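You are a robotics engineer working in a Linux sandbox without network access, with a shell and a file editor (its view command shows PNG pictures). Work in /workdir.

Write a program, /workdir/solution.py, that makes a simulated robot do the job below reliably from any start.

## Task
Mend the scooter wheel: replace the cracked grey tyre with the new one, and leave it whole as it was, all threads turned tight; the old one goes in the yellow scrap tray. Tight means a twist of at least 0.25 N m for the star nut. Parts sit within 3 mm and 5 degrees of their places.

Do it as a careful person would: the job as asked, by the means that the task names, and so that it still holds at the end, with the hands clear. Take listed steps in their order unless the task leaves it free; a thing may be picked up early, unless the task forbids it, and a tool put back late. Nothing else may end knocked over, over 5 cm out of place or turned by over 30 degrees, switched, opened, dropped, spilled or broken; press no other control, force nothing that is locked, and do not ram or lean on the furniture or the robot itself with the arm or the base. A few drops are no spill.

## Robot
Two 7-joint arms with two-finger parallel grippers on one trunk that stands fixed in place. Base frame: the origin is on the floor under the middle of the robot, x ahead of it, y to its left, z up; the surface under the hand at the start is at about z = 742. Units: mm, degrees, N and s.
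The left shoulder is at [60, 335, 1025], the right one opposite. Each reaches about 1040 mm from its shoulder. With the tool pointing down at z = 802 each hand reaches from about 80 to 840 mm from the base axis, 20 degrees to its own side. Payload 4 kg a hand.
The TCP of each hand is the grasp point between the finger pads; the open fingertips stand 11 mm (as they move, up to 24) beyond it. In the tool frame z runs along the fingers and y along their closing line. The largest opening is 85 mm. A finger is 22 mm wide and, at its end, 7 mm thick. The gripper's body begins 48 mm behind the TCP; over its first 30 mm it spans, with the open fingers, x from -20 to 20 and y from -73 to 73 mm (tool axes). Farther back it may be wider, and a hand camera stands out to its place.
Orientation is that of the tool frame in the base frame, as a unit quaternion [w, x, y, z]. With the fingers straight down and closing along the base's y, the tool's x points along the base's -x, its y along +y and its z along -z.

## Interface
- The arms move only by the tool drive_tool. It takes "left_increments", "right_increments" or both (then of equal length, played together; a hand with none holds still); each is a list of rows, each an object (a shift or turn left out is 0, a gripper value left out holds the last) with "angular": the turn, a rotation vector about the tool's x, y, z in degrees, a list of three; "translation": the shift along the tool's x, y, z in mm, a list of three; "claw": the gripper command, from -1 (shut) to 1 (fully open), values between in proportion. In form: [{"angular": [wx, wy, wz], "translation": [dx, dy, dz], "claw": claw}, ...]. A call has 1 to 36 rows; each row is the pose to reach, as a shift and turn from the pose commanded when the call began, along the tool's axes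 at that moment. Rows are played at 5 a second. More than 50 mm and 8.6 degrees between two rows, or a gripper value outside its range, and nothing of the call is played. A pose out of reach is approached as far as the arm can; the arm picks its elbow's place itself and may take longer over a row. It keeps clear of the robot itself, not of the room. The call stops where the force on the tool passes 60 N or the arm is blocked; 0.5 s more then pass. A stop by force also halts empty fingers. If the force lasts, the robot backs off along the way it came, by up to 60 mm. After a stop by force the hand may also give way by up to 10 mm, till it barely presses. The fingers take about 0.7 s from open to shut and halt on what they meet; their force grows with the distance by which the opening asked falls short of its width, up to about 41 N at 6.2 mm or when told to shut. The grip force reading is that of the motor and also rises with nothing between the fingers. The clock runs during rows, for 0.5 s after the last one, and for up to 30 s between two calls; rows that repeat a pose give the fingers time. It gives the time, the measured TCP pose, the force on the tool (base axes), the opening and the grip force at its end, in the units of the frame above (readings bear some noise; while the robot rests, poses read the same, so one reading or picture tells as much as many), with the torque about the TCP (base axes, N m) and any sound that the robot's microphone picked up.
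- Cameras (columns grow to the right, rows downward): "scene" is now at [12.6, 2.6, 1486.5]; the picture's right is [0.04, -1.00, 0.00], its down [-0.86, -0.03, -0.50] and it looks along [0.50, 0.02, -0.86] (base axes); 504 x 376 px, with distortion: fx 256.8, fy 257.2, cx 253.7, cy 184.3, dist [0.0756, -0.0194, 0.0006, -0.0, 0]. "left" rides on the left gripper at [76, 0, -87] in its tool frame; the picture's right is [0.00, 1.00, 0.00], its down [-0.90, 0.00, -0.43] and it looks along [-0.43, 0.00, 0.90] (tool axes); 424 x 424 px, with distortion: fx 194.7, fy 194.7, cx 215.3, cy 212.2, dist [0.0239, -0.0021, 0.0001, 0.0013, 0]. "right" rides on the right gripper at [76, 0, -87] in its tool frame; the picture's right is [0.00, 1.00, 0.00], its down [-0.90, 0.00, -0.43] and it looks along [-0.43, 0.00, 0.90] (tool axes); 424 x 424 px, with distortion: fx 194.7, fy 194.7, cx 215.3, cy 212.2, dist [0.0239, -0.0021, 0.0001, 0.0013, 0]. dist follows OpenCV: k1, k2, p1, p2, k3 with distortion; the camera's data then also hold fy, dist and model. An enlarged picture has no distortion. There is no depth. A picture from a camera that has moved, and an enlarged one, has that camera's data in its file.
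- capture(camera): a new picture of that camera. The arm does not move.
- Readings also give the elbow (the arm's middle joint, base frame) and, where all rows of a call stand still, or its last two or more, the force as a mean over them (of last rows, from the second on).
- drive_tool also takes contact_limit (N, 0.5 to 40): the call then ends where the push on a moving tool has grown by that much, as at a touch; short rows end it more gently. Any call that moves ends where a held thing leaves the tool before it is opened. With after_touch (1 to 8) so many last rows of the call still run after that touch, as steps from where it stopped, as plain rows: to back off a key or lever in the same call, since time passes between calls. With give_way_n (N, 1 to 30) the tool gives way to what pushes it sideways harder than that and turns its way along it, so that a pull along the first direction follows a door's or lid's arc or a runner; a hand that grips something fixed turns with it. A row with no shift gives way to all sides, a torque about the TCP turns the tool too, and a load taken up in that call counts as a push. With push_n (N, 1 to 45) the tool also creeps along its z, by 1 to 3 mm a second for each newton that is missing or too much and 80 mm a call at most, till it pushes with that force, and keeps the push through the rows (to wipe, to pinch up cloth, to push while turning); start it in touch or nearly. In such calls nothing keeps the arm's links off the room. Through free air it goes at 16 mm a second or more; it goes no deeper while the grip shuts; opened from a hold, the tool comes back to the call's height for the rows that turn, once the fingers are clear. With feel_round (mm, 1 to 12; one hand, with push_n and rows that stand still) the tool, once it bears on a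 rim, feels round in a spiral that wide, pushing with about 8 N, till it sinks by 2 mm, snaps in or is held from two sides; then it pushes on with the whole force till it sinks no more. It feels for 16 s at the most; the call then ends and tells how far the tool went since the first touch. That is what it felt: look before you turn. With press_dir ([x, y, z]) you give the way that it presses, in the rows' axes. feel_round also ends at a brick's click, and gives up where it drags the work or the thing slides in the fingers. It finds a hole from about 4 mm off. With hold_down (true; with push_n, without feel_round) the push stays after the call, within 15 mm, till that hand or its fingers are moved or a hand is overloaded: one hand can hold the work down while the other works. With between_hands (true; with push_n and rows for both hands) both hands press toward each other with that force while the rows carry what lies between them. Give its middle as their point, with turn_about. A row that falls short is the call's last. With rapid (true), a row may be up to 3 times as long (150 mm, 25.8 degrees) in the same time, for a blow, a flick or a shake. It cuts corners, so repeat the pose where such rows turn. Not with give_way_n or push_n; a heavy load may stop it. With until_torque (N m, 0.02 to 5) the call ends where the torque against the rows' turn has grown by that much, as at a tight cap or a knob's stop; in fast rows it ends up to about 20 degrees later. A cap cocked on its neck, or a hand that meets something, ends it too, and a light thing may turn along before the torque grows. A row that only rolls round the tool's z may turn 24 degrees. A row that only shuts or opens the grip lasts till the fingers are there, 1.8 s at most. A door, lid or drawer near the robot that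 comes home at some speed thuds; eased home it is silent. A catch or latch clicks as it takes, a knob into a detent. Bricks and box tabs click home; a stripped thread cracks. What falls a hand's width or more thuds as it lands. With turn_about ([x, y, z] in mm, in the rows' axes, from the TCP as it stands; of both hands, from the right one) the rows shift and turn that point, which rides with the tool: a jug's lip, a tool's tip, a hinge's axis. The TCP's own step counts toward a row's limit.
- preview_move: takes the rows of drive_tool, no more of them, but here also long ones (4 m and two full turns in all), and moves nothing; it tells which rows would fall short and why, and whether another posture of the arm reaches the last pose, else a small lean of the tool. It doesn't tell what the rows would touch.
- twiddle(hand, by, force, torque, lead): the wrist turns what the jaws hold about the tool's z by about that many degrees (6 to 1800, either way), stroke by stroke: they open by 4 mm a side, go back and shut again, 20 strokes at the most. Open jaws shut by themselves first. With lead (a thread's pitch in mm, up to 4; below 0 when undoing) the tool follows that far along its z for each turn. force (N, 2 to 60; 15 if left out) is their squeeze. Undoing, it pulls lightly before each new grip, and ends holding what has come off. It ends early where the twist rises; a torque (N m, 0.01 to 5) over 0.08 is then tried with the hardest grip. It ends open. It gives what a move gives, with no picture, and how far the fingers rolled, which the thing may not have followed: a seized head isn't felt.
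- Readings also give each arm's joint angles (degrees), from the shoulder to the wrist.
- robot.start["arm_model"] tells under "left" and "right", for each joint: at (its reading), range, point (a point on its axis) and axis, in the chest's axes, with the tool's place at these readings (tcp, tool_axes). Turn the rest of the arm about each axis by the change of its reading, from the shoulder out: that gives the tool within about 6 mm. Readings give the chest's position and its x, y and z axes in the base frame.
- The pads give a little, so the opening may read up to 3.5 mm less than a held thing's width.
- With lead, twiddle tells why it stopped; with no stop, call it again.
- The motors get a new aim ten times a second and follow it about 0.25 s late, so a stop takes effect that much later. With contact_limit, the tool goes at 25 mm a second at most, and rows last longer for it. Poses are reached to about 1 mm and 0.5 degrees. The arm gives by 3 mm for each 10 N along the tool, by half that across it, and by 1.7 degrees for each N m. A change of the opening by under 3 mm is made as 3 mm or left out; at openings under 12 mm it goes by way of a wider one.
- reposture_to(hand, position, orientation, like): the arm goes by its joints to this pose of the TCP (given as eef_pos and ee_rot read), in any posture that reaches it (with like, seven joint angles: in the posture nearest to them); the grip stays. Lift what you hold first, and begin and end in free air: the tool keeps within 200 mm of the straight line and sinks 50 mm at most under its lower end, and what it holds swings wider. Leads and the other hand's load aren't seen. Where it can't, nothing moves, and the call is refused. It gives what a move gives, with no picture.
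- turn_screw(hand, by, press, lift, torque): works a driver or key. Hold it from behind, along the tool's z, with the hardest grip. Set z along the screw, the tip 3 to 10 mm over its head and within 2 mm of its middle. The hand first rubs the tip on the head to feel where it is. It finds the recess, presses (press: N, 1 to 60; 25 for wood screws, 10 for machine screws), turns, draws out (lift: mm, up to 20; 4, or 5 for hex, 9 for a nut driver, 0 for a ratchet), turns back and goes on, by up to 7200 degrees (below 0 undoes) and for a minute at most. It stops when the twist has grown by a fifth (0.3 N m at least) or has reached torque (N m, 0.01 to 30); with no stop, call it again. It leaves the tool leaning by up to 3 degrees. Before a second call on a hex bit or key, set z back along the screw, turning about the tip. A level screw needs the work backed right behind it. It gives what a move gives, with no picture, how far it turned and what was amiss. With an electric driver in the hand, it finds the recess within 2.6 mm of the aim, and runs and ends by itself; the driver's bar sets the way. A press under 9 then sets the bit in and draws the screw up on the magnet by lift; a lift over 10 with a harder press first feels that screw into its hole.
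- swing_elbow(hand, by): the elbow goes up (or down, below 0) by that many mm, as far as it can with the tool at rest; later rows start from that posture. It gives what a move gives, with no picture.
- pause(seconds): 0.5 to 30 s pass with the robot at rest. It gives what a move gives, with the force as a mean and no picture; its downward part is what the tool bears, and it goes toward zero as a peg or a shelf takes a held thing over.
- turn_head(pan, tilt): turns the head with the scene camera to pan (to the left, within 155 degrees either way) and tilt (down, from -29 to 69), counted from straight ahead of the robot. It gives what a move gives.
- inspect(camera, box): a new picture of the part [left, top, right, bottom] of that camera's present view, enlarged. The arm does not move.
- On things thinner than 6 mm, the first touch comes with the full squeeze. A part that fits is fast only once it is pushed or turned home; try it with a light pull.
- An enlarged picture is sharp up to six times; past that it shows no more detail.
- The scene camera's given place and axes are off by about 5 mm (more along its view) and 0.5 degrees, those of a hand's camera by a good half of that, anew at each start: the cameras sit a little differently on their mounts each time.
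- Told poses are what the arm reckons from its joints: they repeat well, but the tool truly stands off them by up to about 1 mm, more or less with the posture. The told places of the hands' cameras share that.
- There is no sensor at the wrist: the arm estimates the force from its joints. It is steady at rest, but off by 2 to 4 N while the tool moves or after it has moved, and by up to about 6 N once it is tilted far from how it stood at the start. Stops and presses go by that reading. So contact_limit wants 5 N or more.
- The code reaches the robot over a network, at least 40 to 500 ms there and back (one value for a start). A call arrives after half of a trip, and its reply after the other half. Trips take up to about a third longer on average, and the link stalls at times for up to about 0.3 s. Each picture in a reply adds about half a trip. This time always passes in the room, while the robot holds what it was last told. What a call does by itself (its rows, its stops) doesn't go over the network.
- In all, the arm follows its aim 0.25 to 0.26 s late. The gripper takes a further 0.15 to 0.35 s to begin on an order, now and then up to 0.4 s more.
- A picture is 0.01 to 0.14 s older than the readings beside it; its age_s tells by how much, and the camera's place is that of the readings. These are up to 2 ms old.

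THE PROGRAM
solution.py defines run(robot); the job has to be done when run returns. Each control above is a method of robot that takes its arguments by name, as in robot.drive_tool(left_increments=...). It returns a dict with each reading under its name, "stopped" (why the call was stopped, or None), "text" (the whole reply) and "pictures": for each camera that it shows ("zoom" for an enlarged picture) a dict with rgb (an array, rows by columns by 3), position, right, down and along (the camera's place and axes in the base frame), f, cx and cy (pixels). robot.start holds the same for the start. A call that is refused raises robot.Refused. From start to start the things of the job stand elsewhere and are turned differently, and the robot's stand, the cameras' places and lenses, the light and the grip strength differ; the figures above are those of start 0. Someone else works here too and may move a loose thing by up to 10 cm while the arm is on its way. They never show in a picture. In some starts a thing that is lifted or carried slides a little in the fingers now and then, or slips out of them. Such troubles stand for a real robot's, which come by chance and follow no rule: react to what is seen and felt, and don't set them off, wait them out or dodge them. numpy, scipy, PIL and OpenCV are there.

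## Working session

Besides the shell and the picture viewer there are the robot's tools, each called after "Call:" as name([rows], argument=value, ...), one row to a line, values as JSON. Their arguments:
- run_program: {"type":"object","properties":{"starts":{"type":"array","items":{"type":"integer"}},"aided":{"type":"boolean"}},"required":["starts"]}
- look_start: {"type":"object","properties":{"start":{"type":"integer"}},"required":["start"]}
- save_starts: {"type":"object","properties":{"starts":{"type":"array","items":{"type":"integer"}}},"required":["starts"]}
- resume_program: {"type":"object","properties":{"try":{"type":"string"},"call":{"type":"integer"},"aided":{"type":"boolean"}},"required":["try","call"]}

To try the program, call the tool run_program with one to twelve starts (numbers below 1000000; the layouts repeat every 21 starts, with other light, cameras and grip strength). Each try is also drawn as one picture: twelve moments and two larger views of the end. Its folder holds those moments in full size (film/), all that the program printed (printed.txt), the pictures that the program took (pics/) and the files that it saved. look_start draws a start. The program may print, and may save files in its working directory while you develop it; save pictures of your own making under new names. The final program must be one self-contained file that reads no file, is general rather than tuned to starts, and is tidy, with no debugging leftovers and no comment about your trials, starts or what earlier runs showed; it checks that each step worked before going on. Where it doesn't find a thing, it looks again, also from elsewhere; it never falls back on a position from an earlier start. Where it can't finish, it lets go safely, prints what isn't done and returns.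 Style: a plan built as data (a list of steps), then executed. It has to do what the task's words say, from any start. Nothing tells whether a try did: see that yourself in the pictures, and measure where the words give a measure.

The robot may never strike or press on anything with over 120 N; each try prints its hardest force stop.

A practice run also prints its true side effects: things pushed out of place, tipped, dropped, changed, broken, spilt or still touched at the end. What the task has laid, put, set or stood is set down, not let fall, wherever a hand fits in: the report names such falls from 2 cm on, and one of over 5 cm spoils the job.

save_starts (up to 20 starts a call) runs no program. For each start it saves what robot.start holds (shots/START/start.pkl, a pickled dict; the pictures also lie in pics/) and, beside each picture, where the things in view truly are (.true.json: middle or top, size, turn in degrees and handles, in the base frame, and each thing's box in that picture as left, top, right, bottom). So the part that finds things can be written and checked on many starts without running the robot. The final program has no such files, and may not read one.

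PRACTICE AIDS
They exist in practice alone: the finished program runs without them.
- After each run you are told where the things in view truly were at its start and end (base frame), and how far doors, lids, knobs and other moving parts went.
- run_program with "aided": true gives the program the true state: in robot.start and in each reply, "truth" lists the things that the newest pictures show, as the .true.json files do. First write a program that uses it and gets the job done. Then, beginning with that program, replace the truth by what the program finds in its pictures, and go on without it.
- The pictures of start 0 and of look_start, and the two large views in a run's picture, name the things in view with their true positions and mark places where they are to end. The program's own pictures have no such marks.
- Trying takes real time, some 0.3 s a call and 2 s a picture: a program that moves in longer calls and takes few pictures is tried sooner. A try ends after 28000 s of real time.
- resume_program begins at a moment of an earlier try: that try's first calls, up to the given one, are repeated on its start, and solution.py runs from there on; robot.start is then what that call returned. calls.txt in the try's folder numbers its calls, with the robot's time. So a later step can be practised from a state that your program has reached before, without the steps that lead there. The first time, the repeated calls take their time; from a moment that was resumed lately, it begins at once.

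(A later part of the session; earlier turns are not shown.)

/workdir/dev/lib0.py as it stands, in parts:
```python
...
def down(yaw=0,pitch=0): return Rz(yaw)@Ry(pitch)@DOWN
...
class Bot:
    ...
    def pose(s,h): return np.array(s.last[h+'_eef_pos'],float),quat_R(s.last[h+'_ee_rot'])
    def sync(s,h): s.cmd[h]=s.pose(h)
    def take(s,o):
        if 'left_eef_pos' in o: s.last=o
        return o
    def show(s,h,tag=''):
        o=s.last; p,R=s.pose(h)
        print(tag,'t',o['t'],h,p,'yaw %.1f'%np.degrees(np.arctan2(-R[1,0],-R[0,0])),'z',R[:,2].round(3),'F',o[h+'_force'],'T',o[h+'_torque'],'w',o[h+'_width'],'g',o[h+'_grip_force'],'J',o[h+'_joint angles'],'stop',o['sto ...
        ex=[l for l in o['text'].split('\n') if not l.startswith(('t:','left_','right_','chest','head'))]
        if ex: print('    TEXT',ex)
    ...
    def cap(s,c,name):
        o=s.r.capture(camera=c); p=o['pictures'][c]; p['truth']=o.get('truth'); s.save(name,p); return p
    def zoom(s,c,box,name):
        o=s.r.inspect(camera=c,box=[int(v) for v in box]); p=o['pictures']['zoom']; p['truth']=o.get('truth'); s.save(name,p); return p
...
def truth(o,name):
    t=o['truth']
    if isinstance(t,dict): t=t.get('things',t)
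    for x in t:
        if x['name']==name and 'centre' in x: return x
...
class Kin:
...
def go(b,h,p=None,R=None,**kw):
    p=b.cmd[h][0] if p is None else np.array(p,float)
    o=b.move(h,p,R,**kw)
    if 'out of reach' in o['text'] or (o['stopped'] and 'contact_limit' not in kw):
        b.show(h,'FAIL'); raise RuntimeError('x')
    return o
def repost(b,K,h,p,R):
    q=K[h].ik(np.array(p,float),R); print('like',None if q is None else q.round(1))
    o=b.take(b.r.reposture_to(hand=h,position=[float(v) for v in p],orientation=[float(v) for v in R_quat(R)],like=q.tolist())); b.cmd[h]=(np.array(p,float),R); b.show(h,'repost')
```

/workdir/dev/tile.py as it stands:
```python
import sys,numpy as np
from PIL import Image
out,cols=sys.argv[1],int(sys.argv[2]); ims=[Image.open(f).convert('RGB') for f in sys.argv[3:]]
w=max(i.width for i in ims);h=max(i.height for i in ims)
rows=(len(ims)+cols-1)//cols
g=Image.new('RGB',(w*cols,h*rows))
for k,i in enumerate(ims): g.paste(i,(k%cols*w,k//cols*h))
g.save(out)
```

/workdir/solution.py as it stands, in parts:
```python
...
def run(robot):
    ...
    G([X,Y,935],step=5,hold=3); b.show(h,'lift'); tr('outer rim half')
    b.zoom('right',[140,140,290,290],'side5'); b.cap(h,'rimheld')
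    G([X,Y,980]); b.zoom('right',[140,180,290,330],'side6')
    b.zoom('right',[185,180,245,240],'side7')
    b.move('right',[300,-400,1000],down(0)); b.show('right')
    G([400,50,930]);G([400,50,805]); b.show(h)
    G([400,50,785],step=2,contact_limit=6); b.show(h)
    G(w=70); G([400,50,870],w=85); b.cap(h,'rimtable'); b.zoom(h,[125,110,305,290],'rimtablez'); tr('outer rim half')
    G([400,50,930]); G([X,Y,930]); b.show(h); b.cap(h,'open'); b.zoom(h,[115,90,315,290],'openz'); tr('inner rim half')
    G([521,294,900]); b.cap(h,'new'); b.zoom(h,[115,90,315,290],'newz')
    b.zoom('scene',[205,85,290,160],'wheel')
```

View /tmp/t.png

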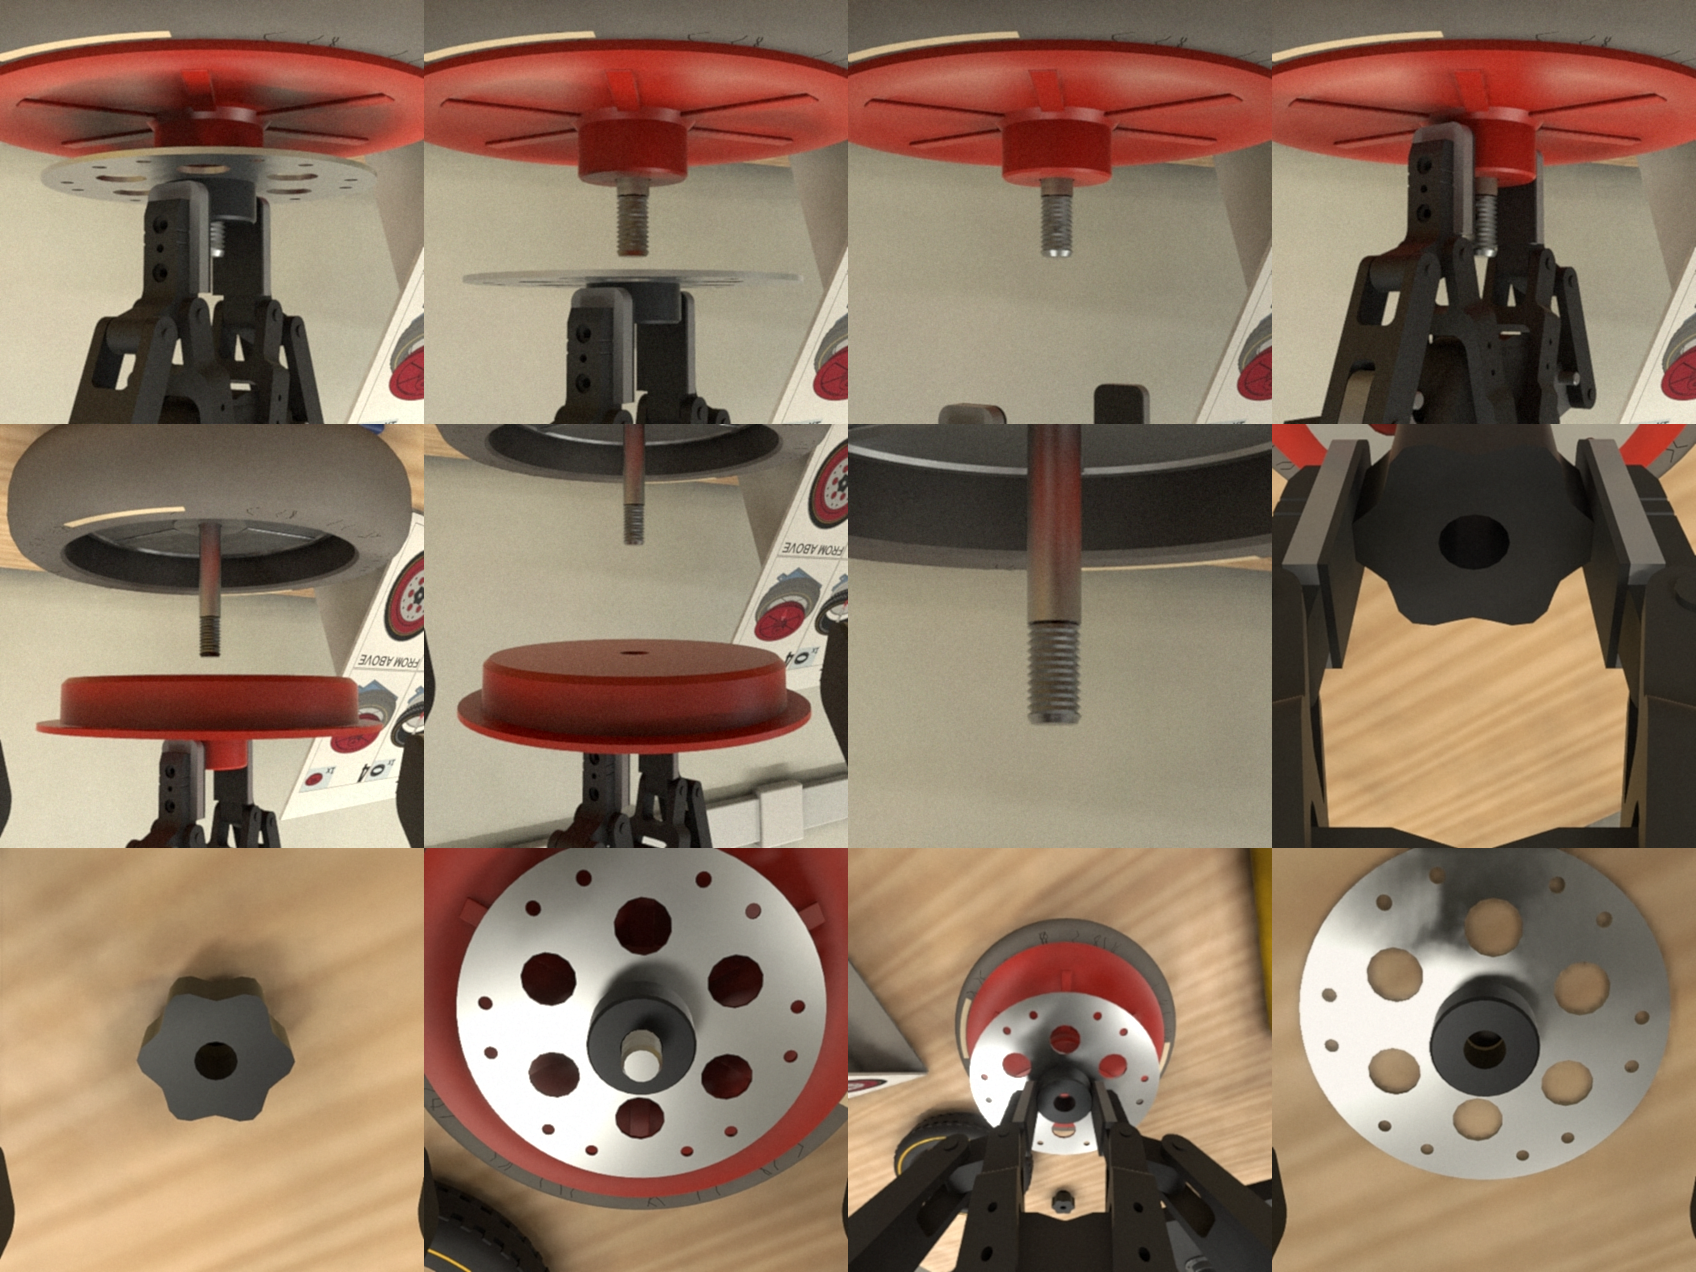

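View /tmp/t2.png

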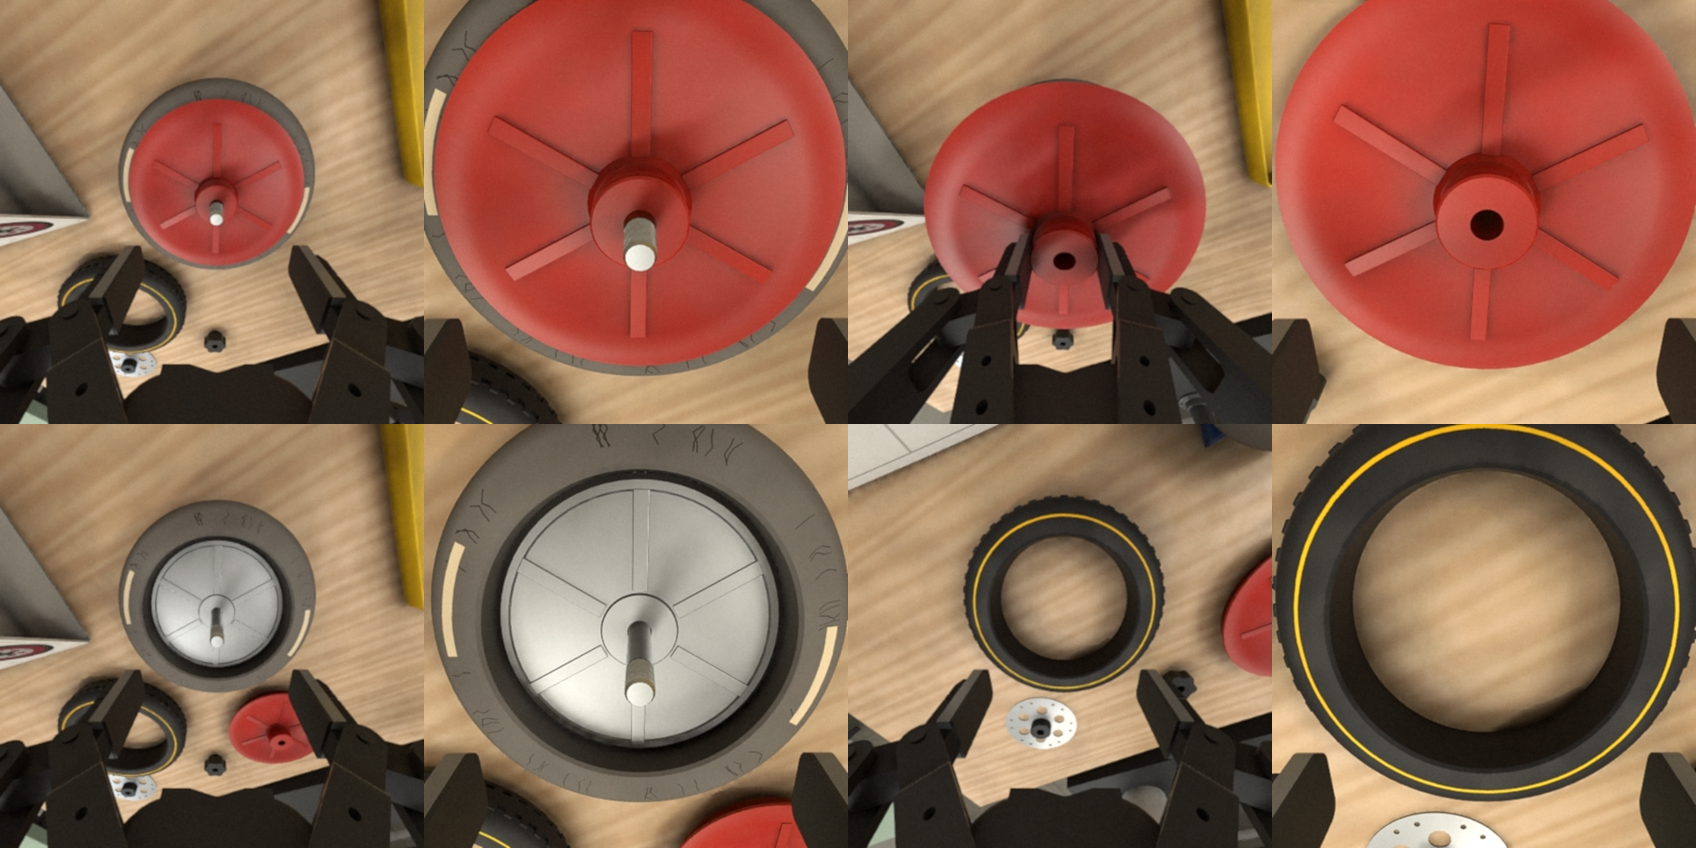

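```bash
cd /workdir && tail -3 runs/005_start0/calls.txt; cat dev/lib0.py > solution.py; cat >> solution.py <<'E'
def run(robot):
    np.set_printoptions(suppress=True)
    b=Bot(robot); h='right'
    K={x:Kin(robot.start,x) for x in ('left','right')}
    X,Y=660,45
    W=np.array([X,Y,0.])
    def tr(n):
        o=robot.capture(camera=h); t=truth(o,n); print('   TRUTH',t); return t
    G=lambda *a,**k: go(b,h,*a,**k)
    U=lambda a:np.array([np.cos(np.radians(a)),np.sin(np.radians(a)),0]); Z=np.array([0,0,1.])
    go(b,'left',[430,400,1000])
    R=down(32+90); P=W-90*U(32)
    repost(b,K,h,[450,-300,1000],R)
    G(P+900*Z); b.show(h); b.cap(h,'old0'); 
    G(P+824*Z,w=60,step=15); b.show(h); b.cap(h,'old1')
    G(w=0); b.show(h,'grip'); b.cap(h,'old2'); tr('cracked grey tyre')
    for z in (830,840,850,870):
        G(P+z*Z,step=3,hold=2); b.show(h,'lift'); tr('cracked grey tyre'); tr('inner rim half')
    G(P+960*Z,step=10); b.show(h); b.cap(h,'old3'); tr('cracked grey tyre'); b.zoom('scene',[195,45,310,150],'sc1')
    T=np.array([669,-305,0.]); P=T-90*U(3)
    G(P+960*Z,down(93),step=30); tr('cracked grey tyre'); b.cap(h,'old4')
    G(P+815*Z); G(P+785*Z,step=2,contact_limit=8); b.show(h); tr('cracked grey tyre')
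    G(w=45); G(P+900*Z); tr('cracked grey tyre'); b.cap(h,'old5')
    G([450,-350,1000])
    h='left'
    N=np.array([521,294,0.]); a=-26
    R=down(a+90); P=N-92*U(a)
    G(P+900*Z,R); b.show(h); b.cap(h,'new0')
    G(P+793*Z,w=60,step=15); G(w=0); b.show(h,'grip'); tr('new tyre'); b.cap(h,'new1')
    G(P+960*Z,step=15); b.show(h); tr('new tyre'); b.cap(h,'new2')
    P=W-92*U(a)
    G(P+960*Z,step=25); G(P+870*Z,step=15); b.show(h); t=tr('new tyre'); b.cap(h,'new3');b.zoom('scene',[195,65,310,170],'sc2')
    P=P+(W-t['centre'])*[1,1,0]
    G(P+870*Z); tr('new tyre')
    G(P+820*Z,step=2,contact_limit=10); b.show(h); tr('new tyre'); b.cap(h,'new4')
    G(w=60); tr('new tyre'); G(P+920*Z); tr('new tyre'); b.cap(h,'new5')
E
```

```text
83 323.2 s capture
84 323.7 s inspect
85 324.1 s inspect
```

Call:
resume_program(try="005_start0", call=85, aided=true)

```text
start 0: the program ran to its end; ended at 404 s after 60 calls; force stops 0; side effects: none; picture: runs/007_start0/film.png
truly, at the start (base frame, mm): new tyre middle [521.0, 294.0, 764.0], turned -161.0 degrees; outer rim half middle [660.0, 45.0, 820.0], turned -87.0 degrees; brake disc middle [660.0, 45.0, 850.0], turned -87.0 degrees; star nut middle [660.0, 45.0, 870.0], turned -87.0 degrees; cracked grey tyre middle [660.0, 45.0, 797.0], turned -87.0 degrees; yellow scrap tray top [669.0, -305.0, 746.0], turned 93.0 degrees; yellow scrap tray middle [669.0, -305.0, 757.0], turned -87.0 degrees
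truly, at the end (base frame, mm): inner rim half middle [660.0, 45.0, 785.0], turned -87.0 degrees; new tyre middle [660.0, 45.0, 797.0], turned -161.0 degrees; outer rim half middle [400.0, 50.0, 765.0], turned -87.0 degrees; brake disc middle [350.0, 420.0, 750.0], turned -89.0 degrees; star nut middle [351.0, 199.0, 754.0], turned -117.0 degrees; cracked grey tyre middle [670.0, -303.0, 768.0], turned -115.0 degrees; yellow scrap tray top [670.0, -305.0, 746.0], turned 93.0 degrees; yellow scrap tray middle [670.0, -305.0, 757.0], turned -87.0 degrees; leaflet middle [814.0, 437.0, 875.0], turned -99.0 degrees
, 49.1, 105.9] stop None
    TEXT ["left joints allow a turn about the tool's z of: [130.0, -360.0]"]
grip t 381.0 left [437.5 334.4 792.8] yaw 64.0 z [-0.002  0.003 -1.   ] F [-0.1, -0.3, -0.4] T [-0.18, 0.06, 0.19] w 29.2 g 40.6 J [-12.3, 34.2, -16.0, 118.2, 18.4, 30.0, 98.8] stop None
    TEXT ["left joints allow a turn about the tool's z of: [120.0, -360.0]"]
   TRUTH {'name': 'new tyre', 'centre': [520.0, 294.0, 764.0], 'size': [216.0, 216.0, 44.0], 'yaw': -161.0, 'tilt': 0, 'foot_top_z': [742.0, 786.0]}
 t 385.1 left [438.5 334.5 959.7] yaw 64.0 z [-0.008  0.005 -1.   ] F [-0.6, -0.4, -5.3] T [0.2, 0.26, -0.09] w 28.8 g 40.9 J [-19.8, 17.2, -24.4, 105.0, 8.4, 60.0, 108.0] stop None
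    TEXT ["left joints allow a turn about the tool's z of: [130.0, -360.0]"]
   TRUTH {'name': 'new tyre', 'centre': [521.0, 294.0, 932.0], 'size': [216.0, 216.0, 44.0], 'yaw': -161.0, 'tilt': 0, 'foot_top_z': [909.0, 955.0]}
 t 391.2 left [577.1  85.2 869.6] yaw 64.0 z [-0.001  0.002 -1.   ] F [-0.5, -0.3, -5.6] T [0.07, 0.34, -0.14] w 28.8 g 40.4 J [13.9, 46.6, -22.2, 72.8, 17.9, 64.1, 78.4] stop None
    TEXT ["left joints allow a turn about the tool's z of: [120.0, -300.0]"]
   TRUTH {'name': 'new tyre', 'centre': [660.0, 46.0, 842.0], 'size': [216.0, 216.0, 44.0], 'yaw': -161.0, 'tilt': 0, 'foot_top_z': [819.0, 864.0]}
   TRUTH {'name': 'new tyre', 'centre': [660.0, 45.0, 842.0], 'size': [216.0, 216.0, 44.0], 'yaw': -161.0, 'tilt': 0, 'foot_top_z': [819.0, 864.0]}
 t 399.7 left [576.8  84.2 824.6] yaw 64.0 z [ 0.008 -0.002 -1.   ] F [-1.3, -0.3, -2.5] T [0.1, 0.14, -0.13] w 28.8 g 40.7 J [14.2, 49.5, -21.3, 76.1, 19.2, 57.5, 77.0] stop stopped in row 25 (left hand): the force on the tool changed by as much as was asked; the commanded pose now lies on the row's line, as far along as the tool got
    TEXT ["left joints allow a turn about the tool's z of: [120.0, -300.0]", "stopped in row 25 (left hand): the force on the tool changed by as much as was asked; the commanded pose now lies on the row's line, as far along as the tool got"]
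   TRUTH {'name': 'new tyre', 'centre': [660.0, 44.0, 798.0], 'size': [216.0, 216.0, 44.0], 'yaw': -161.0, 'tilt': 1, 'foot_top_z': [774.0, 822.0]}
   TRUTH {'name': 'new tyre', 'centre': [660.0, 45.0, 797.0], 'size': [216.0, 216.0, 44.0], 'yaw': -161.0, 'tilt': 0, 'foot_top_z': [776.0, 819.0]}
   TRUTH {'name': 'new tyre', 'centre': [660.0, 45.0, 797.0], 'size': [216.0, 216.0, 44.0], 'yaw': -161.0, 'tilt': 0, 'foot_top_z': [776.0, 819.0]}
```

```bash
cd /workdir/runs/007_start0 && head -36 printed.txt | grep -v 'TEXT' | grep -v 'inner rim'| sed 's/J \[.*\] stop/ /; s/.size[^]]*\]//' | cut -c1-190; python /workdir/dev/tile.py /tmp/t.png 4 old[02345].png sc1.png new[02345].png sc2.png
```

```text
like [  4.2  14.    0.   99.1  -0.   66.9 -62.2]
repost t 335.4 right [ 450.2 -300.1 1000. ] yaw 122.3 z [ 0.001  0.002 -1.   ] F [0.1, 0.6, -1.2] T [-0.11, -0.05, -0.04] w 85.2 g 0.2   None
 t 337.9 right [583.8  -2.6 900. ] yaw 122.4 z [-0.001 -0.002 -1.   ] F [1.1, -0.5, 0.3] T [0.07, 0.06, 0.06] w 85.2 g 0.0   None
 t 340.2 right [583.8  -2.7 824.2] yaw 121.8 z [ 0.001  0.002 -1.   ] F [1.3, -0.5, 0.4] T [0.3, 0.26, 0.15] w 60.4 g 0.0   None
grip t 342.6 right [583.6  -3.1 824.4] yaw 121.7 z [ 0. -0. -1.] F [1.8, -1.2, 0.0] T [0.21, 0.41, 0.14] w 27.1 g 40.3   None
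   TRUTH {'name': 'cracked grey tyre', 'centre': [660.0, 45.0, 797.0], , 'yaw': -87.0, 'tilt': 0, 'foot_top_z': [775.0, 819.0]}
lift t 344.9 right [583.2  -2.9 828.3] yaw 121.7 z [-0.01  -0.006 -1.   ] F [1.1, -1.4, -6.2] T [0.1, 0.56, -0.02] w 27.1 g 40.8   None
   TRUTH {'name': 'cracked grey tyre', 'centre': [659.0, 46.0, 800.0], , 'yaw': -86.0, 'tilt': 1, 'foot_top_z': [776.0, 824.0]}
lift t 347.5 right [583.4  -3.3 839.6] yaw 121.8 z [-0.004 -0.003 -1.   ] F [0.1, 0.3, -3.8] T [-0.12, 0.37, 0.0] w 27.1 g 40.7   None
   TRUTH {'name': 'cracked grey tyre', 'centre': [659.0, 45.0, 812.0], , 'yaw': -86.0, 'tilt': 0, 'foot_top_z': [789.0, 835.0]}
lift t 350.1 right [583.4  -3.2 849.4] yaw 121.8 z [-0.004 -0.003 -1.   ] F [0.0, 0.2, -4.3] T [-0.13, 0.36, -0.04] w 26.8 g 40.8   None
   TRUTH {'name': 'cracked grey tyre', 'centre': [659.0, 46.0, 822.0], , 'yaw': -86.0, 'tilt': 1, 'foot_top_z': [799.0, 844.0]}
lift t 353.2 right [583.3  -2.9 869.3] yaw 121.8 z [-0.004 -0.003 -1.   ] F [1.6, -0.4, -5.0] T [-0.04, 0.62, 0.1] w 26.8 g 40.8   None
   TRUTH {'name': 'cracked grey tyre', 'centre': [659.0, 46.0, 842.0], , 'yaw': -86.0, 'tilt': 1, 'foot_top_z': [819.0, 865.0]}
 t 356.4 right [582.6  -3.5 960.1] yaw 121.8 z [-0.004 -0.003 -1.   ] F [0.4, 0.5, -4.8] T [-0.19, 0.44, -0.09] w 26.8 g 40.4   None
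   TRUTH {'name': 'cracked grey tyre', 'centre': [659.0, 46.0, 933.0], , 'yaw': -86.0, 'tilt': 1, 'foot_top_z': [909.0, 956.0]}
   TRUTH {'name': 'cracked grey tyre', 'centre': [669.0, -303.0, 932.0], , 'yaw': -115.0, 'tilt': 0, 'foot_top_z': [909.0, 955.0]}
 t 366.9 right [ 579.3 -309.4  795.3] yaw 92.9 z [ 0.006 -0.003 -1.   ] F [0.5, -0.6, -2.0] T [0.13, 0.37, 0.24] w 26.8 g 41.1   stopped in row 13 (right hand): the force on the tool changed
   TRUTH {'name': 'cracked grey tyre', 'centre': [670.0, -303.0, 768.0], , 'yaw': -115.0, 'tilt': 0, 'foot_top_z': [746.0, 790.0]}
   TRUTH {'name': 'cracked grey tyre', 'centre': [670.0, -303.0, 768.0], , 'yaw': -115.0, 'tilt': 0, 'foot_top_z': [746.0, 790.0]}
 t 376.5 left [438.3 333.8 899.4] yaw 63.9 z [-0.004  0.002 -1.   ] F [-0.3, 1.2, 0.1] T [-0.21, 0.12, -0.18] w 85.2 g 0.0   None
grip t 381.0 left [437.5 334.4 792.8] yaw 64.0 z [-0.002  0.003 -1.   ] F [-0.1, -0.3, -0.4] T [-0.18, 0.06, 0.19] w 29.2 g 40.6   None
```

View /tmp/t.png

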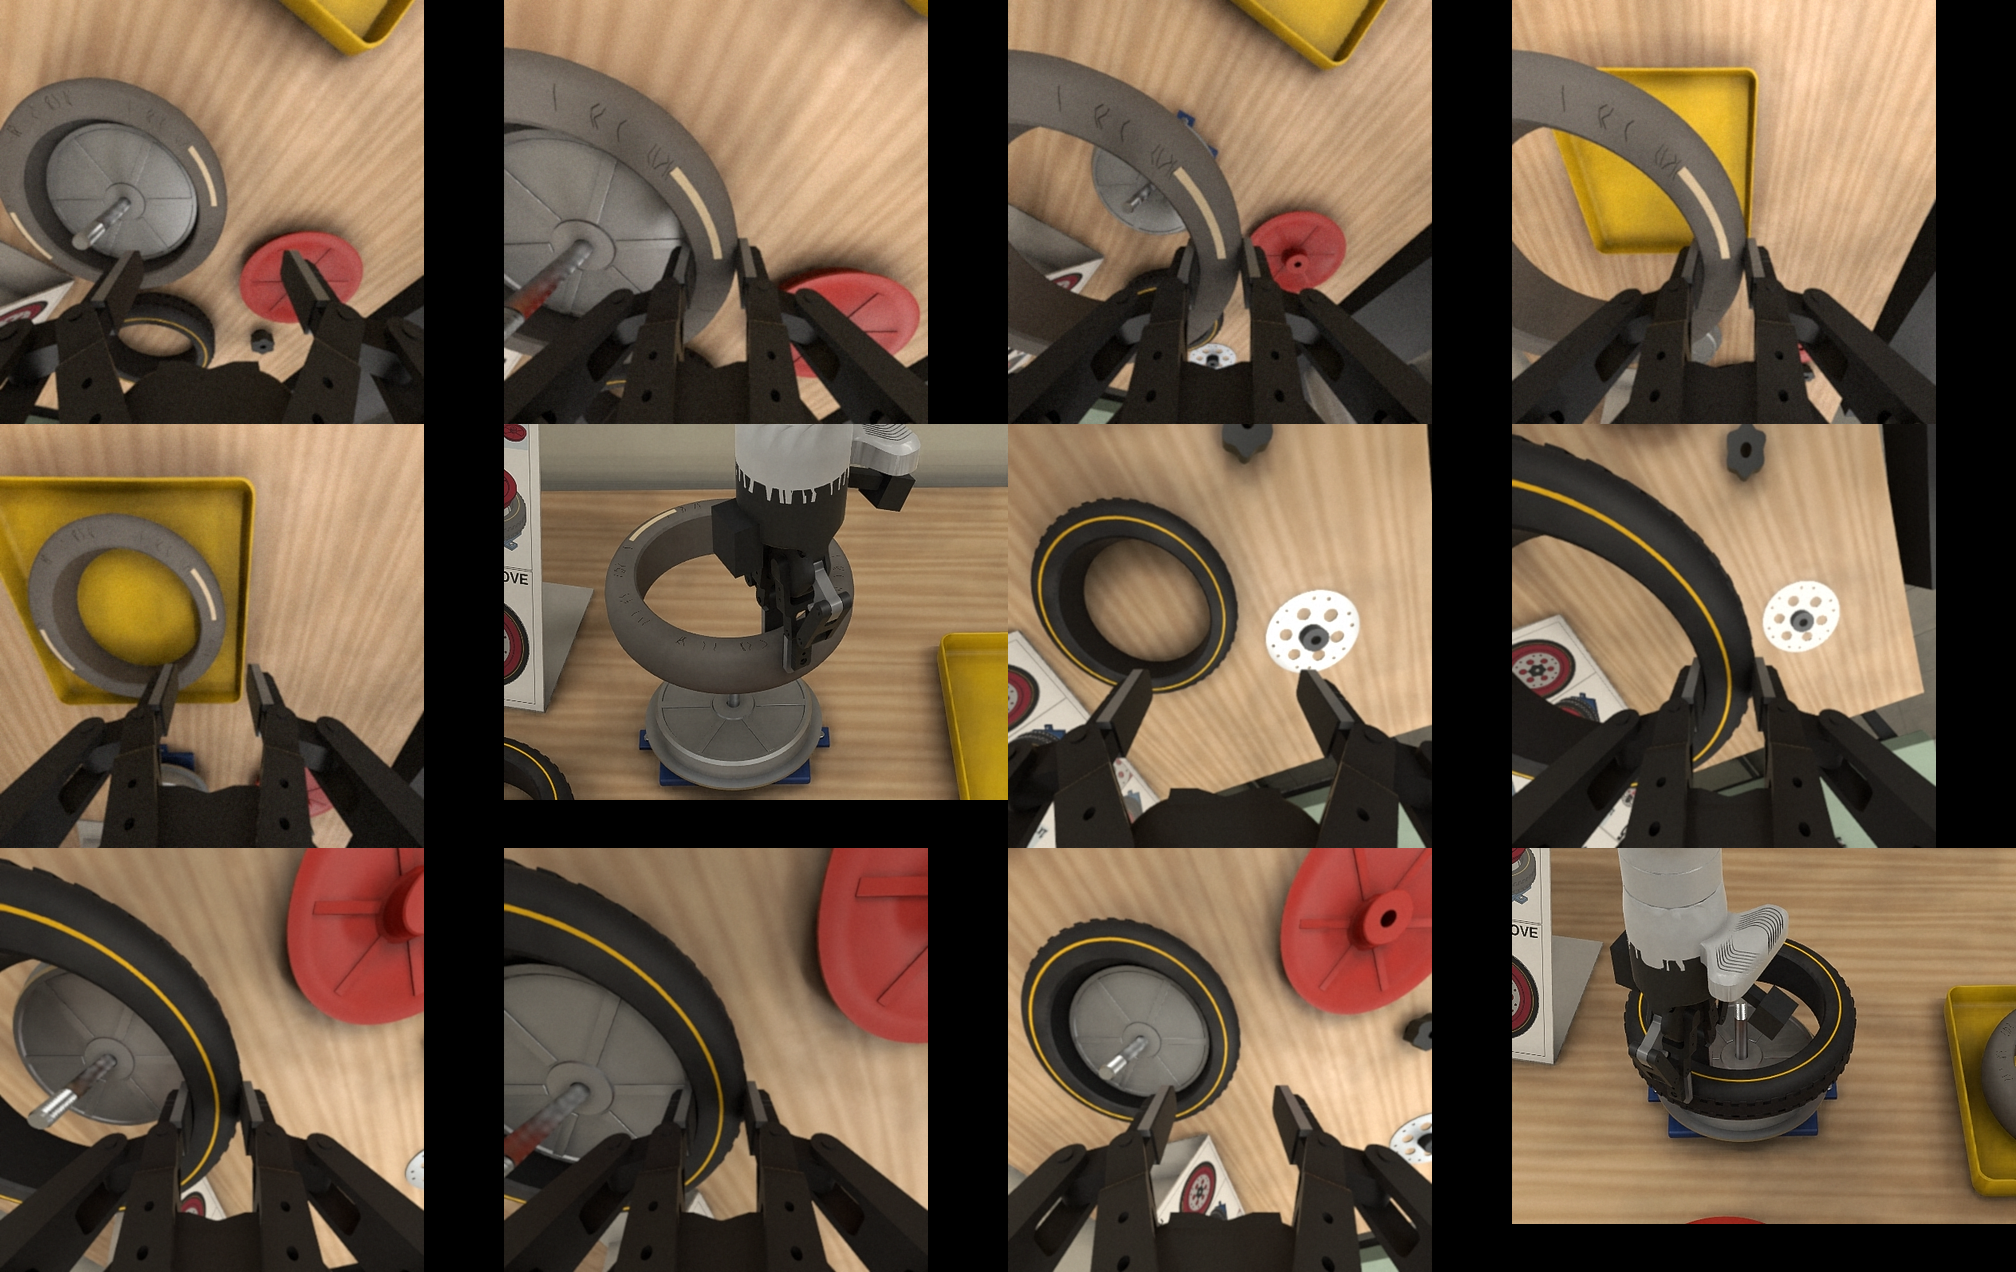

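```bash
cd /workdir && tail -1 runs/007_start0/calls.txt; python - <<'E'
s=open('/workdir/dev/lib0.py').read()
s=s.replace(",'J',o[h+'_joint angles'],'stop',o['stopped'])",")").replace("('t:','left_','right_','chest','head')","('t:','left_','right_','chest','head','left joints','right joints')")
open('/workdir/dev/lib0.py','w').write(s)
E
cat dev/lib0.py > solution.py; cat >> solution.py <<'E'
def run(robot):
    np.set_printoptions(suppress=True)
    b=Bot(robot); h='left'
    K={x:Kin(robot.start,x) for x in ('left','right')}
    X,Y=660,45
    W=np.array([X,Y,0.])
    def tr(n):
        o=robot.capture(camera=h); t=truth(o,n); print('   TRUTH',t['name'],t['centre'],t['yaw'],t['tilt']); return t
    G=lambda *a,**k: go(b,h,*a,**k)
    Z=np.array([0,0,1.])
    R=down(154)
    repost(b,K,h,[450,100,960],R)
    for name,P,zg,zs,offs in [('outer rim half',[400,50,0],795,850,(0.7,1.4,2.2,3)),('brake disc',[350,420,0],769,869,(0.7,1.4,2.2,3)),('star nut',[351,199,0],766,882,(0,1,2,3))]:
        P=np.array(P,float)
        G(P+940*Z,w=65); G(P+zg*Z,step=20); G(w=0); b.show(h,'grip '+name); G(P+940*Z); G(W+940*Z)
        zt=870+zg-742
        for off in offs:
            Q=W+[0,off,0]
            G(Q+(zt+6)*Z,step=10,hold=1); tr(name)
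            G(Q+(zt-8)*Z,step=1,contact_limit=8); b.show(h,'off %.1f'%off); tr(name)
        G(Q+(zt+2)*Z)
        o=b.take(robot.drive_tool(left_increments=[{}]*10,push_n=8,feel_round=5)); b.sync(h); b.show(h,'feel'); tr(name)
        if name=='star nut': break
        G(b.cmd[h][0]*[1,1,0]+(zs-4)*Z,step=3,contact_limit=10); b.show(h,'seat'); tr(name)
        G(w=65); tr(name); G(W+940*Z,R)
    G(W+900*Z,R); G(W+885*Z,step=1,contact_limit=8); b.show(h,'touch'); tr(name)
    for i in range(5):
        o=b.take(robot.twiddle(hand=h,by=720 if i else 240,lead=1.75,torque=0.5)); b.sync(h); b.show(h,'tw'); tr(name)
        if o['stopped']: break
E
```

```text
145 403.9 s capture
```

Call:
resume_program(try="007_start0", call=145, aided=true)

```text
start 0: the program ran to its end; ended at 606 s after 88 calls; force stops 0; side effects: none; picture: runs/008_start0/film.png
truly, at the start (base frame, mm): new tyre middle [521.0, 294.0, 764.0], turned -161.0 degrees; outer rim half middle [660.0, 45.0, 820.0], turned -87.0 degrees; brake disc middle [660.0, 45.0, 850.0], turned -87.0 degrees; star nut middle [660.0, 45.0, 870.0], turned -87.0 degrees; cracked grey tyre middle [660.0, 45.0, 797.0], turned -87.0 degrees; yellow scrap tray top [669.0, -305.0, 746.0], turned 93.0 degrees; yellow scrap tray middle [669.0, -305.0, 757.0], turned -87.0 degrees
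truly, at the end (base frame, mm): inner rim half middle [660.0, 45.0, 785.0], turned -87.0 degrees; new tyre middle [660.0, 45.0, 797.0], turned -161.0 degrees; outer rim half middle [392.0, 40.0, 765.0], turned -87.0 degrees; brake disc middle [660.0, 45.0, 805.0], turned -95.0 degrees; star nut middle [605.0, 67.0, 821.0], turned 104.0 degrees; cracked grey tyre middle [670.0, -303.0, 768.0], turned -115.0 degrees; yellow scrap tray top [670.0, -305.0, 746.0], turned 93.0 degrees; yellow scrap tray middle [670.0, -305.0, 757.0], turned -87.0 degrees; leaflet middle [814.0, 437.0, 875.0], turned -99.0 degrees
 -93.0 0
   TRUTH brake disc [660.0, 45.0, 805.0] -95.0 0
grip star nut t 532.9 left [351.9 198.4 765.1] yaw 153.8 z [ 0.002 -0.    -1.   ] F [-1.1, -0.4, 0.8] T [-0.13, -0.21, -0.02] w 43.6 g 41.6
   TRUTH star nut [659.0, 46.0, 889.0] -117.0 0
off 0.0 t 543.5 left [660.7  44.5 891.6] yaw 153.8 z [ 0.003 -0.003 -1.   ] F [0.4, -1.2, 5.6] T [0.02, 0.09, -0.13] w 43.6 g 40.7
   TRUTH star nut [660.0, 45.0, 881.0] -117.0 0
   TRUTH star nut [659.0, 47.0, 889.0] -117.0 0
off 1.0 t 548.0 left [660.4  44.5 892. ] yaw 153.8 z [ 0.002 -0.    -1.   ] F [0.0, -1.2, -2.7] T [-0.1, -0.03, -0.07] w 43.2 g 40.0
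    TEXT ["stopped in row 9 (left hand): the force on the tool changed by as much as was asked; the commanded pose now lies on the row's line, as far along as the tool got"]
   TRUTH star nut [660.0, 45.0, 881.0] -121.0 0
   TRUTH star nut [659.0, 49.0, 889.0] -121.0 0
off 2.0 t 554.2 left [659.9  48.4 893.7] yaw 153.8 z [ 0.002 -0.    -1.   ] F [-1.1, -0.4, 1.6] T [0.03, -0.08, -0.09] w 43.2 g 40.5
    TEXT ["stopped in row 14 (left hand): the force on the tool changed by as much as was asked; the commanded pose now lies on the row's line, as far along as the tool got"]
   TRUTH star nut [659.0, 49.0, 882.0] -121.0 0
   TRUTH star nut [659.0, 48.0, 888.0] -121.0 0
off 3.0 t 559.3 left [660.6  47.2 893.8] yaw 153.8 z [ 0.002 -0.    -1.   ] F [-1.5, -0.9, 0.6] T [0.1, -0.19, -0.15] w 43.2 g 40.3
    TEXT ["stopped in row 13 (left hand): the force on the tool changed by as much as was asked; the commanded pose now lies on the row's line, as far along as the tool got"]
   TRUTH star nut [660.0, 48.0, 882.0] -121.0 0
feel t 578.0 left [660.3  44.6 892.5] yaw 153.0 z [ 0.017  0.004 -1.   ] F [9.7, -2.9, 6.3] T [-0.25, 0.19, -0.1] w 43.6 g 40.7
    TEXT ['the left tool went since the first touch: [0.8, -3.7, -1.2]']
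   TRUTH star nut [660.0, 45.0, 881.0] -119.0 0
touch t 581.3 left [653.7  46.  894. ] yaw 153.7 z [-0.013  0.007 -1.   ] F [-0.9, -0.7, -1.1] T [0.02, -0.09, 0.05] w 43.6 g 40.6
    TEXT ["stopped in row 7 (left hand): the force on the tool changed by as much as was asked; the commanded pose now lies on the row's line, as far along as the tool got"]
   TRUTH star nut [653.0, 47.0, 883.0] -118.0 0
tw t 605.5 left [654.5  46.6 891.3] yaw 163.8 z [-0.009  0.005 -1.   ] F [-0.9, -0.6, -1.0] T [-0.02, -0.2, 0.34] w 11.2 g 40.9
    TEXT ['fingers rolled: 170.0', 'strokes: 2', 'stopped: the grip shut on nothing']
   TRUTH star nut [605.0, 67.0, 821.0] 104.0 147
```

```bash
cd /workdir && cat $(ls -d runs/* | tail -1)/printed.txt | cut -c1-330 | sed 's/the commanded pose now.*//' | head -52
```

```text
like [30.4 24.   0.  92.4  0.  63.6 -4.4]
repost t 409.2 left [450.1  99.7 959.8] yaw 154.0 z [ 0.003  0.003 -1.   ] F [-0.3, -1.2, 0.0] T [0.15, -0.01, -0.09] w 60.4 g 0.1
grip outer rim half t 418.5 left [400.6  49.4 797. ] yaw 154.1 z [ 0.002  0.002 -1.   ] F [-0.5, 0.3, 4.5] T [-0.04, -0.05, 0.02] w 25.6 g 29.3
   TRUTH outer rim half [392.0, 40.0, 765.0] -87.0 0
off 0.7 t 427.6 left [660.   45.6 915. ] yaw 154.1 z [-0.002  0.    -1.   ] F [-1.6, 0.2, -0.2] T [-0.13, -0.18, 0.06] w 25.2 g 29.4
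   TRUTH outer rim half [392.0, 40.0, 765.0] -87.0 0
   TRUTH outer rim half [392.0, 40.0, 765.0] -87.0 0
off 1.4 t 433.1 left [659.6  46.3 914.7] yaw 154.1 z [-0.002  0.    -1.   ] F [-0.6, 0.1, 0.1] T [-0.13, -0.06, 0.09] w 25.2 g 29.5
   TRUTH outer rim half [392.0, 40.0, 765.0] -87.0 0
   TRUTH outer rim half [392.0, 40.0, 765.0] -87.0 0
off 2.2 t 438.6 left [660.1  46.8 914.8] yaw 154.1 z [-0.002  0.    -1.   ] F [-0.2, -1.9, 1.3] T [0.08, -0.03, -0.01] w 25.2 g 29.1
   TRUTH outer rim half [392.0, 40.0, 765.0] -87.0 0
   TRUTH outer rim half [392.0, 40.0, 765.0] -87.0 0
off 3.0 t 444.1 left [660.1  47.7 914.9] yaw 154.1 z [-0.002  0.    -1.   ] F [-0.5, 0.1, 0.7] T [-0.15, -0.12, 0.0] w 25.2 g 28.9
   TRUTH outer rim half [392.0, 40.0, 765.0] -87.0 0
feel t 465.2 left [657.7  50.1 879.8] yaw 153.3 z [ 0.003 -0.005 -1.   ] F [-3.5, -4.5, 6.4] T [0.0, -0.08, -0.09] w 25.6 g 28.7
    TEXT ['the left tool went since the first touch: [-2.3, 2.1, -0.1]']
   TRUTH outer rim half [392.0, 40.0, 765.0] -87.0 0
seat t 467.1 left [657.5  50.3 879.8] yaw 153.3 z [ 0.009 -0.006 -1.   ] F [-0.4, -1.4, -0.6] T [-0.03, -0.07, -0.1] w 25.6 g 29.0
    TEXT ["stopped in row 4 (left hand): the force on the tool changed by as much as was asked; 
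   TRUTH outer rim half [392.0, 40.0, 765.0] -87.0 0
   TRUTH outer rim half [392.0, 40.0, 765.0] -87.0 0
grip brake disc t 479.2 left [351.1 419.  768.9] yaw 154.2 z [ 0. -0. -1.] F [-0.8, -0.6, -0.2] T [-0.08, 0.0, -0.24] w 34.0 g 39.7
   TRUTH brake disc [659.0, 46.0, 884.0] -93.0 0
off 0.7 t 490.8 left [660.8  45.2 889.6] yaw 154.2 z [-0.001 -0.004 -1.   ] F [0.6, -3.6, 0.1] T [-0.03, -0.08, -0.04] w 33.6 g 39.3
   TRUTH brake disc [660.0, 46.0, 871.0] -93.0 0
   TRUTH brake disc [660.0, 47.0, 884.0] -93.0 0
off 1.4 t 496.2 left [660.8  45.3 888.2] yaw 154.2 z [-0.001 -0.004 -1.   ] F [0.4, -2.1, 0.0] T [-0.4, 0.04, -0.11] w 33.6 g 38.9
   TRUTH brake disc [660.0, 46.0, 869.0] -93.0 0
   TRUTH brake disc [659.0, 48.0, 883.0] -93.0 0
off 2.2 t 501.3 left [660.7  47.5 897.2] yaw 154.2 z [-0.    -0.002 -1.   ] F [-0.4, 0.4, 0.2] T [-0.06, -0.01, -0.14] w 33.6 g 39.0
    TEXT ["stopped in row 11 (left hand): the force on the tool changed by as much as was asked; 
   TRUTH brake disc [660.0, 48.0, 878.0] -93.0 0
   TRUTH brake disc [658.0, 48.0, 884.0] -93.0 0
off 3.0 t 506.3 left [660.2  47.5 897.3] yaw 154.2 z [-0.    -0.002 -1.   ] F [-1.0, 0.5, 0.2] T [-0.22, -0.07, -0.1] w 33.6 g 39.5
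    TEXT ["stopped in row 13 (left hand): the force on the tool changed by as much as was asked; 
   TRUTH brake disc [659.0, 48.0, 878.0] -93.0 0
feel t 517.8 left [660.9  43.8 824.1] yaw 154.2 z [ 0. -0. -1.] F [0.3, 0.1, 0.7] T [-0.13, 0.05, -0.03] w 33.6 g 39.4
    TEXT ['the left tool went since the first touch: [0.8, -4.8, -73.1]', 'stopped in row 10 (left hand): it sank and bears again, or is held from two sides; the commanded pose is now the measured one']
   TRUTH brake disc [660.0, 45.0, 805.0] -93.0 0
seat t 521.6 left [661.   44.  864.6] yaw 154.2 z [ 0.003 -0.003 -1.   ] F [-0.6, 0.1, -4.2] T [-0.09, -0.08, -0.22] w 33.6 g 39.3
   TRUTH brake disc [660.0, 45.0, 846.0] -93.0 0
   TRUTH brake disc [660.0, 45.0, 805.0] -95.0 0
grip star nut t 532.9 left [351.9 198.4 765.1] yaw 153.8 z [ 0.002 -0.    -1.   ] F [-1.1, -0.4, 0.8] T [-0.13, -0.21, -0.02] w 43.6 g 41.6
   TRUTH star nut [659.0, 46.0, 889.0] -117.0 0
off 0.0 t 543.5 left [660.7  44.5 891.6] yaw 153.8 z [ 0.003 -0.003 -1.   ] F [0.4, -1.2, 5.6] T [0.02, 0.09, -0.13] w 43.6 g 40.7
   TRUTH star nut [660.0, 45.0, 881.0] -117.0 0
   TRUTH star nut [659.0, 47.0, 889.0] -117.0 0
off 1.0 t 548.0 left [660.4  44.5 892. ] yaw 153.8 z [ 0.002 -0.    -1.   ] F [0.0, -1.2, -2.7] T [-0.1, -0.03, -0.07] w 43.2 g 40.0
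    TEXT ["stopped in row 9 (left hand): the force on the tool changed by as much as was asked; 
   TRUTH star nut [660.0, 45.0, 881.0] -121.0 0
   TRUTH star nut [659.0, 49.0, 889.0] -121.0 0
```

```bash
cd /workdir/runs/008_start0 && ls film pics | head -30 | tr '\n' ' '; sed -n 144,156p calls.txt; python /workdir/dev/tile.py /tmp/t.png 3 $(ls pics/*_left.png | head -2) $(ls film/* | head -2 | tail -1)
```

```text
film: 00_323s.png 01_340s.png 02_361s.png 03_381s.png 04_402s.png 05_424s.png 06_465s.png 07_491s.png 08_518s.png 09_545s.png 10_578s.png 11_606s.png  pics: 165_left.json 165_left.png 174_left.json 174_left.png 176_left.json 176_left.png 178_left.json 178_left.png 180_left.json 180_left.png 182_left.json 182_left.png 184_left.json 184_left.png 186_left.json 144 403.6 s capture
145 403.9 s capture
146 409.2 s reposture_to
147 410.5 s drive_tool
148 412.8 s drive_tool
149 418.5 s drive_tool
150 420.2 s drive_tool
151 422.4 s drive_tool
152 423.8 s drive_tool
153 424.0 s capture
154 427.6 s drive_tool
155 427.9 s capture
156 429.3 s drive_tool
```

View /tmp/t.png

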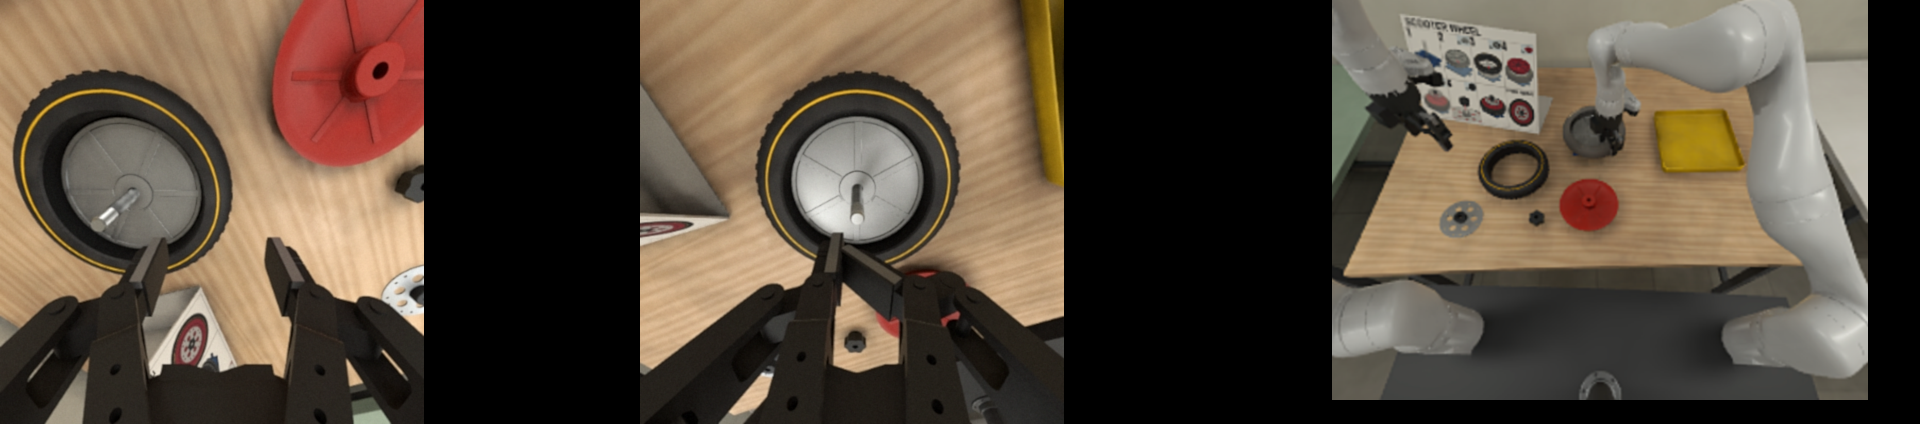

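```bash
cd /workdir && cat dev/lib0.py > solution.py; cat >> solution.py <<'E'
def run(robot):
    np.set_printoptions(suppress=True)
    b=Bot(robot); h='left'
    K={x:Kin(robot.start,x) for x in ('left','right')}
    def tr(n):
        o=robot.capture(camera=h); t=truth(o,n); print('   TRUTH',t['name'],t['centre'],t['yaw'],t['tilt']); return t
    G=lambda *a,**k: go(b,h,*a,**k)
    Z=np.array([0,0,1.])
    R=down(154)
    name='outer rim half'
    tr(name)
    def touch(P,z0,w):
        G(P+z0*Z,w=w,hold=5); G(P+(z0-30)*Z,step=1,contact_limit=7); r=(b.pose(h)[0][2],b.last[h+'_force'][2]); G(P+z0*Z); return r
    G([300,300,880]);
    for w in (85,65,55,44,40,34,28,0):
        print('table',w,touch(np.array([290,300,0.]),775,w))
    G([300,300,880]); G([400,50,880],w=85)
    for w in (85,65,55,50,46,0):
        print('rim',w,touch(np.array([400,50,0.]),805 if w else 825,w)); G([400,50,830])
    tr(name)
    for zg in (801,799,797,796,795,794):
        t=tr(name); P=np.array(t['centre'])*[1,1,0]
        G(P+830*Z,w=65,hold=4); G(P+zg*Z,step=10,hold=1); b.show(h,'pre'); G(w=0); b.show(h,'grip %d'%zg); G(w=65); G(P+830*Z)
E
```

```text
(no output)
```

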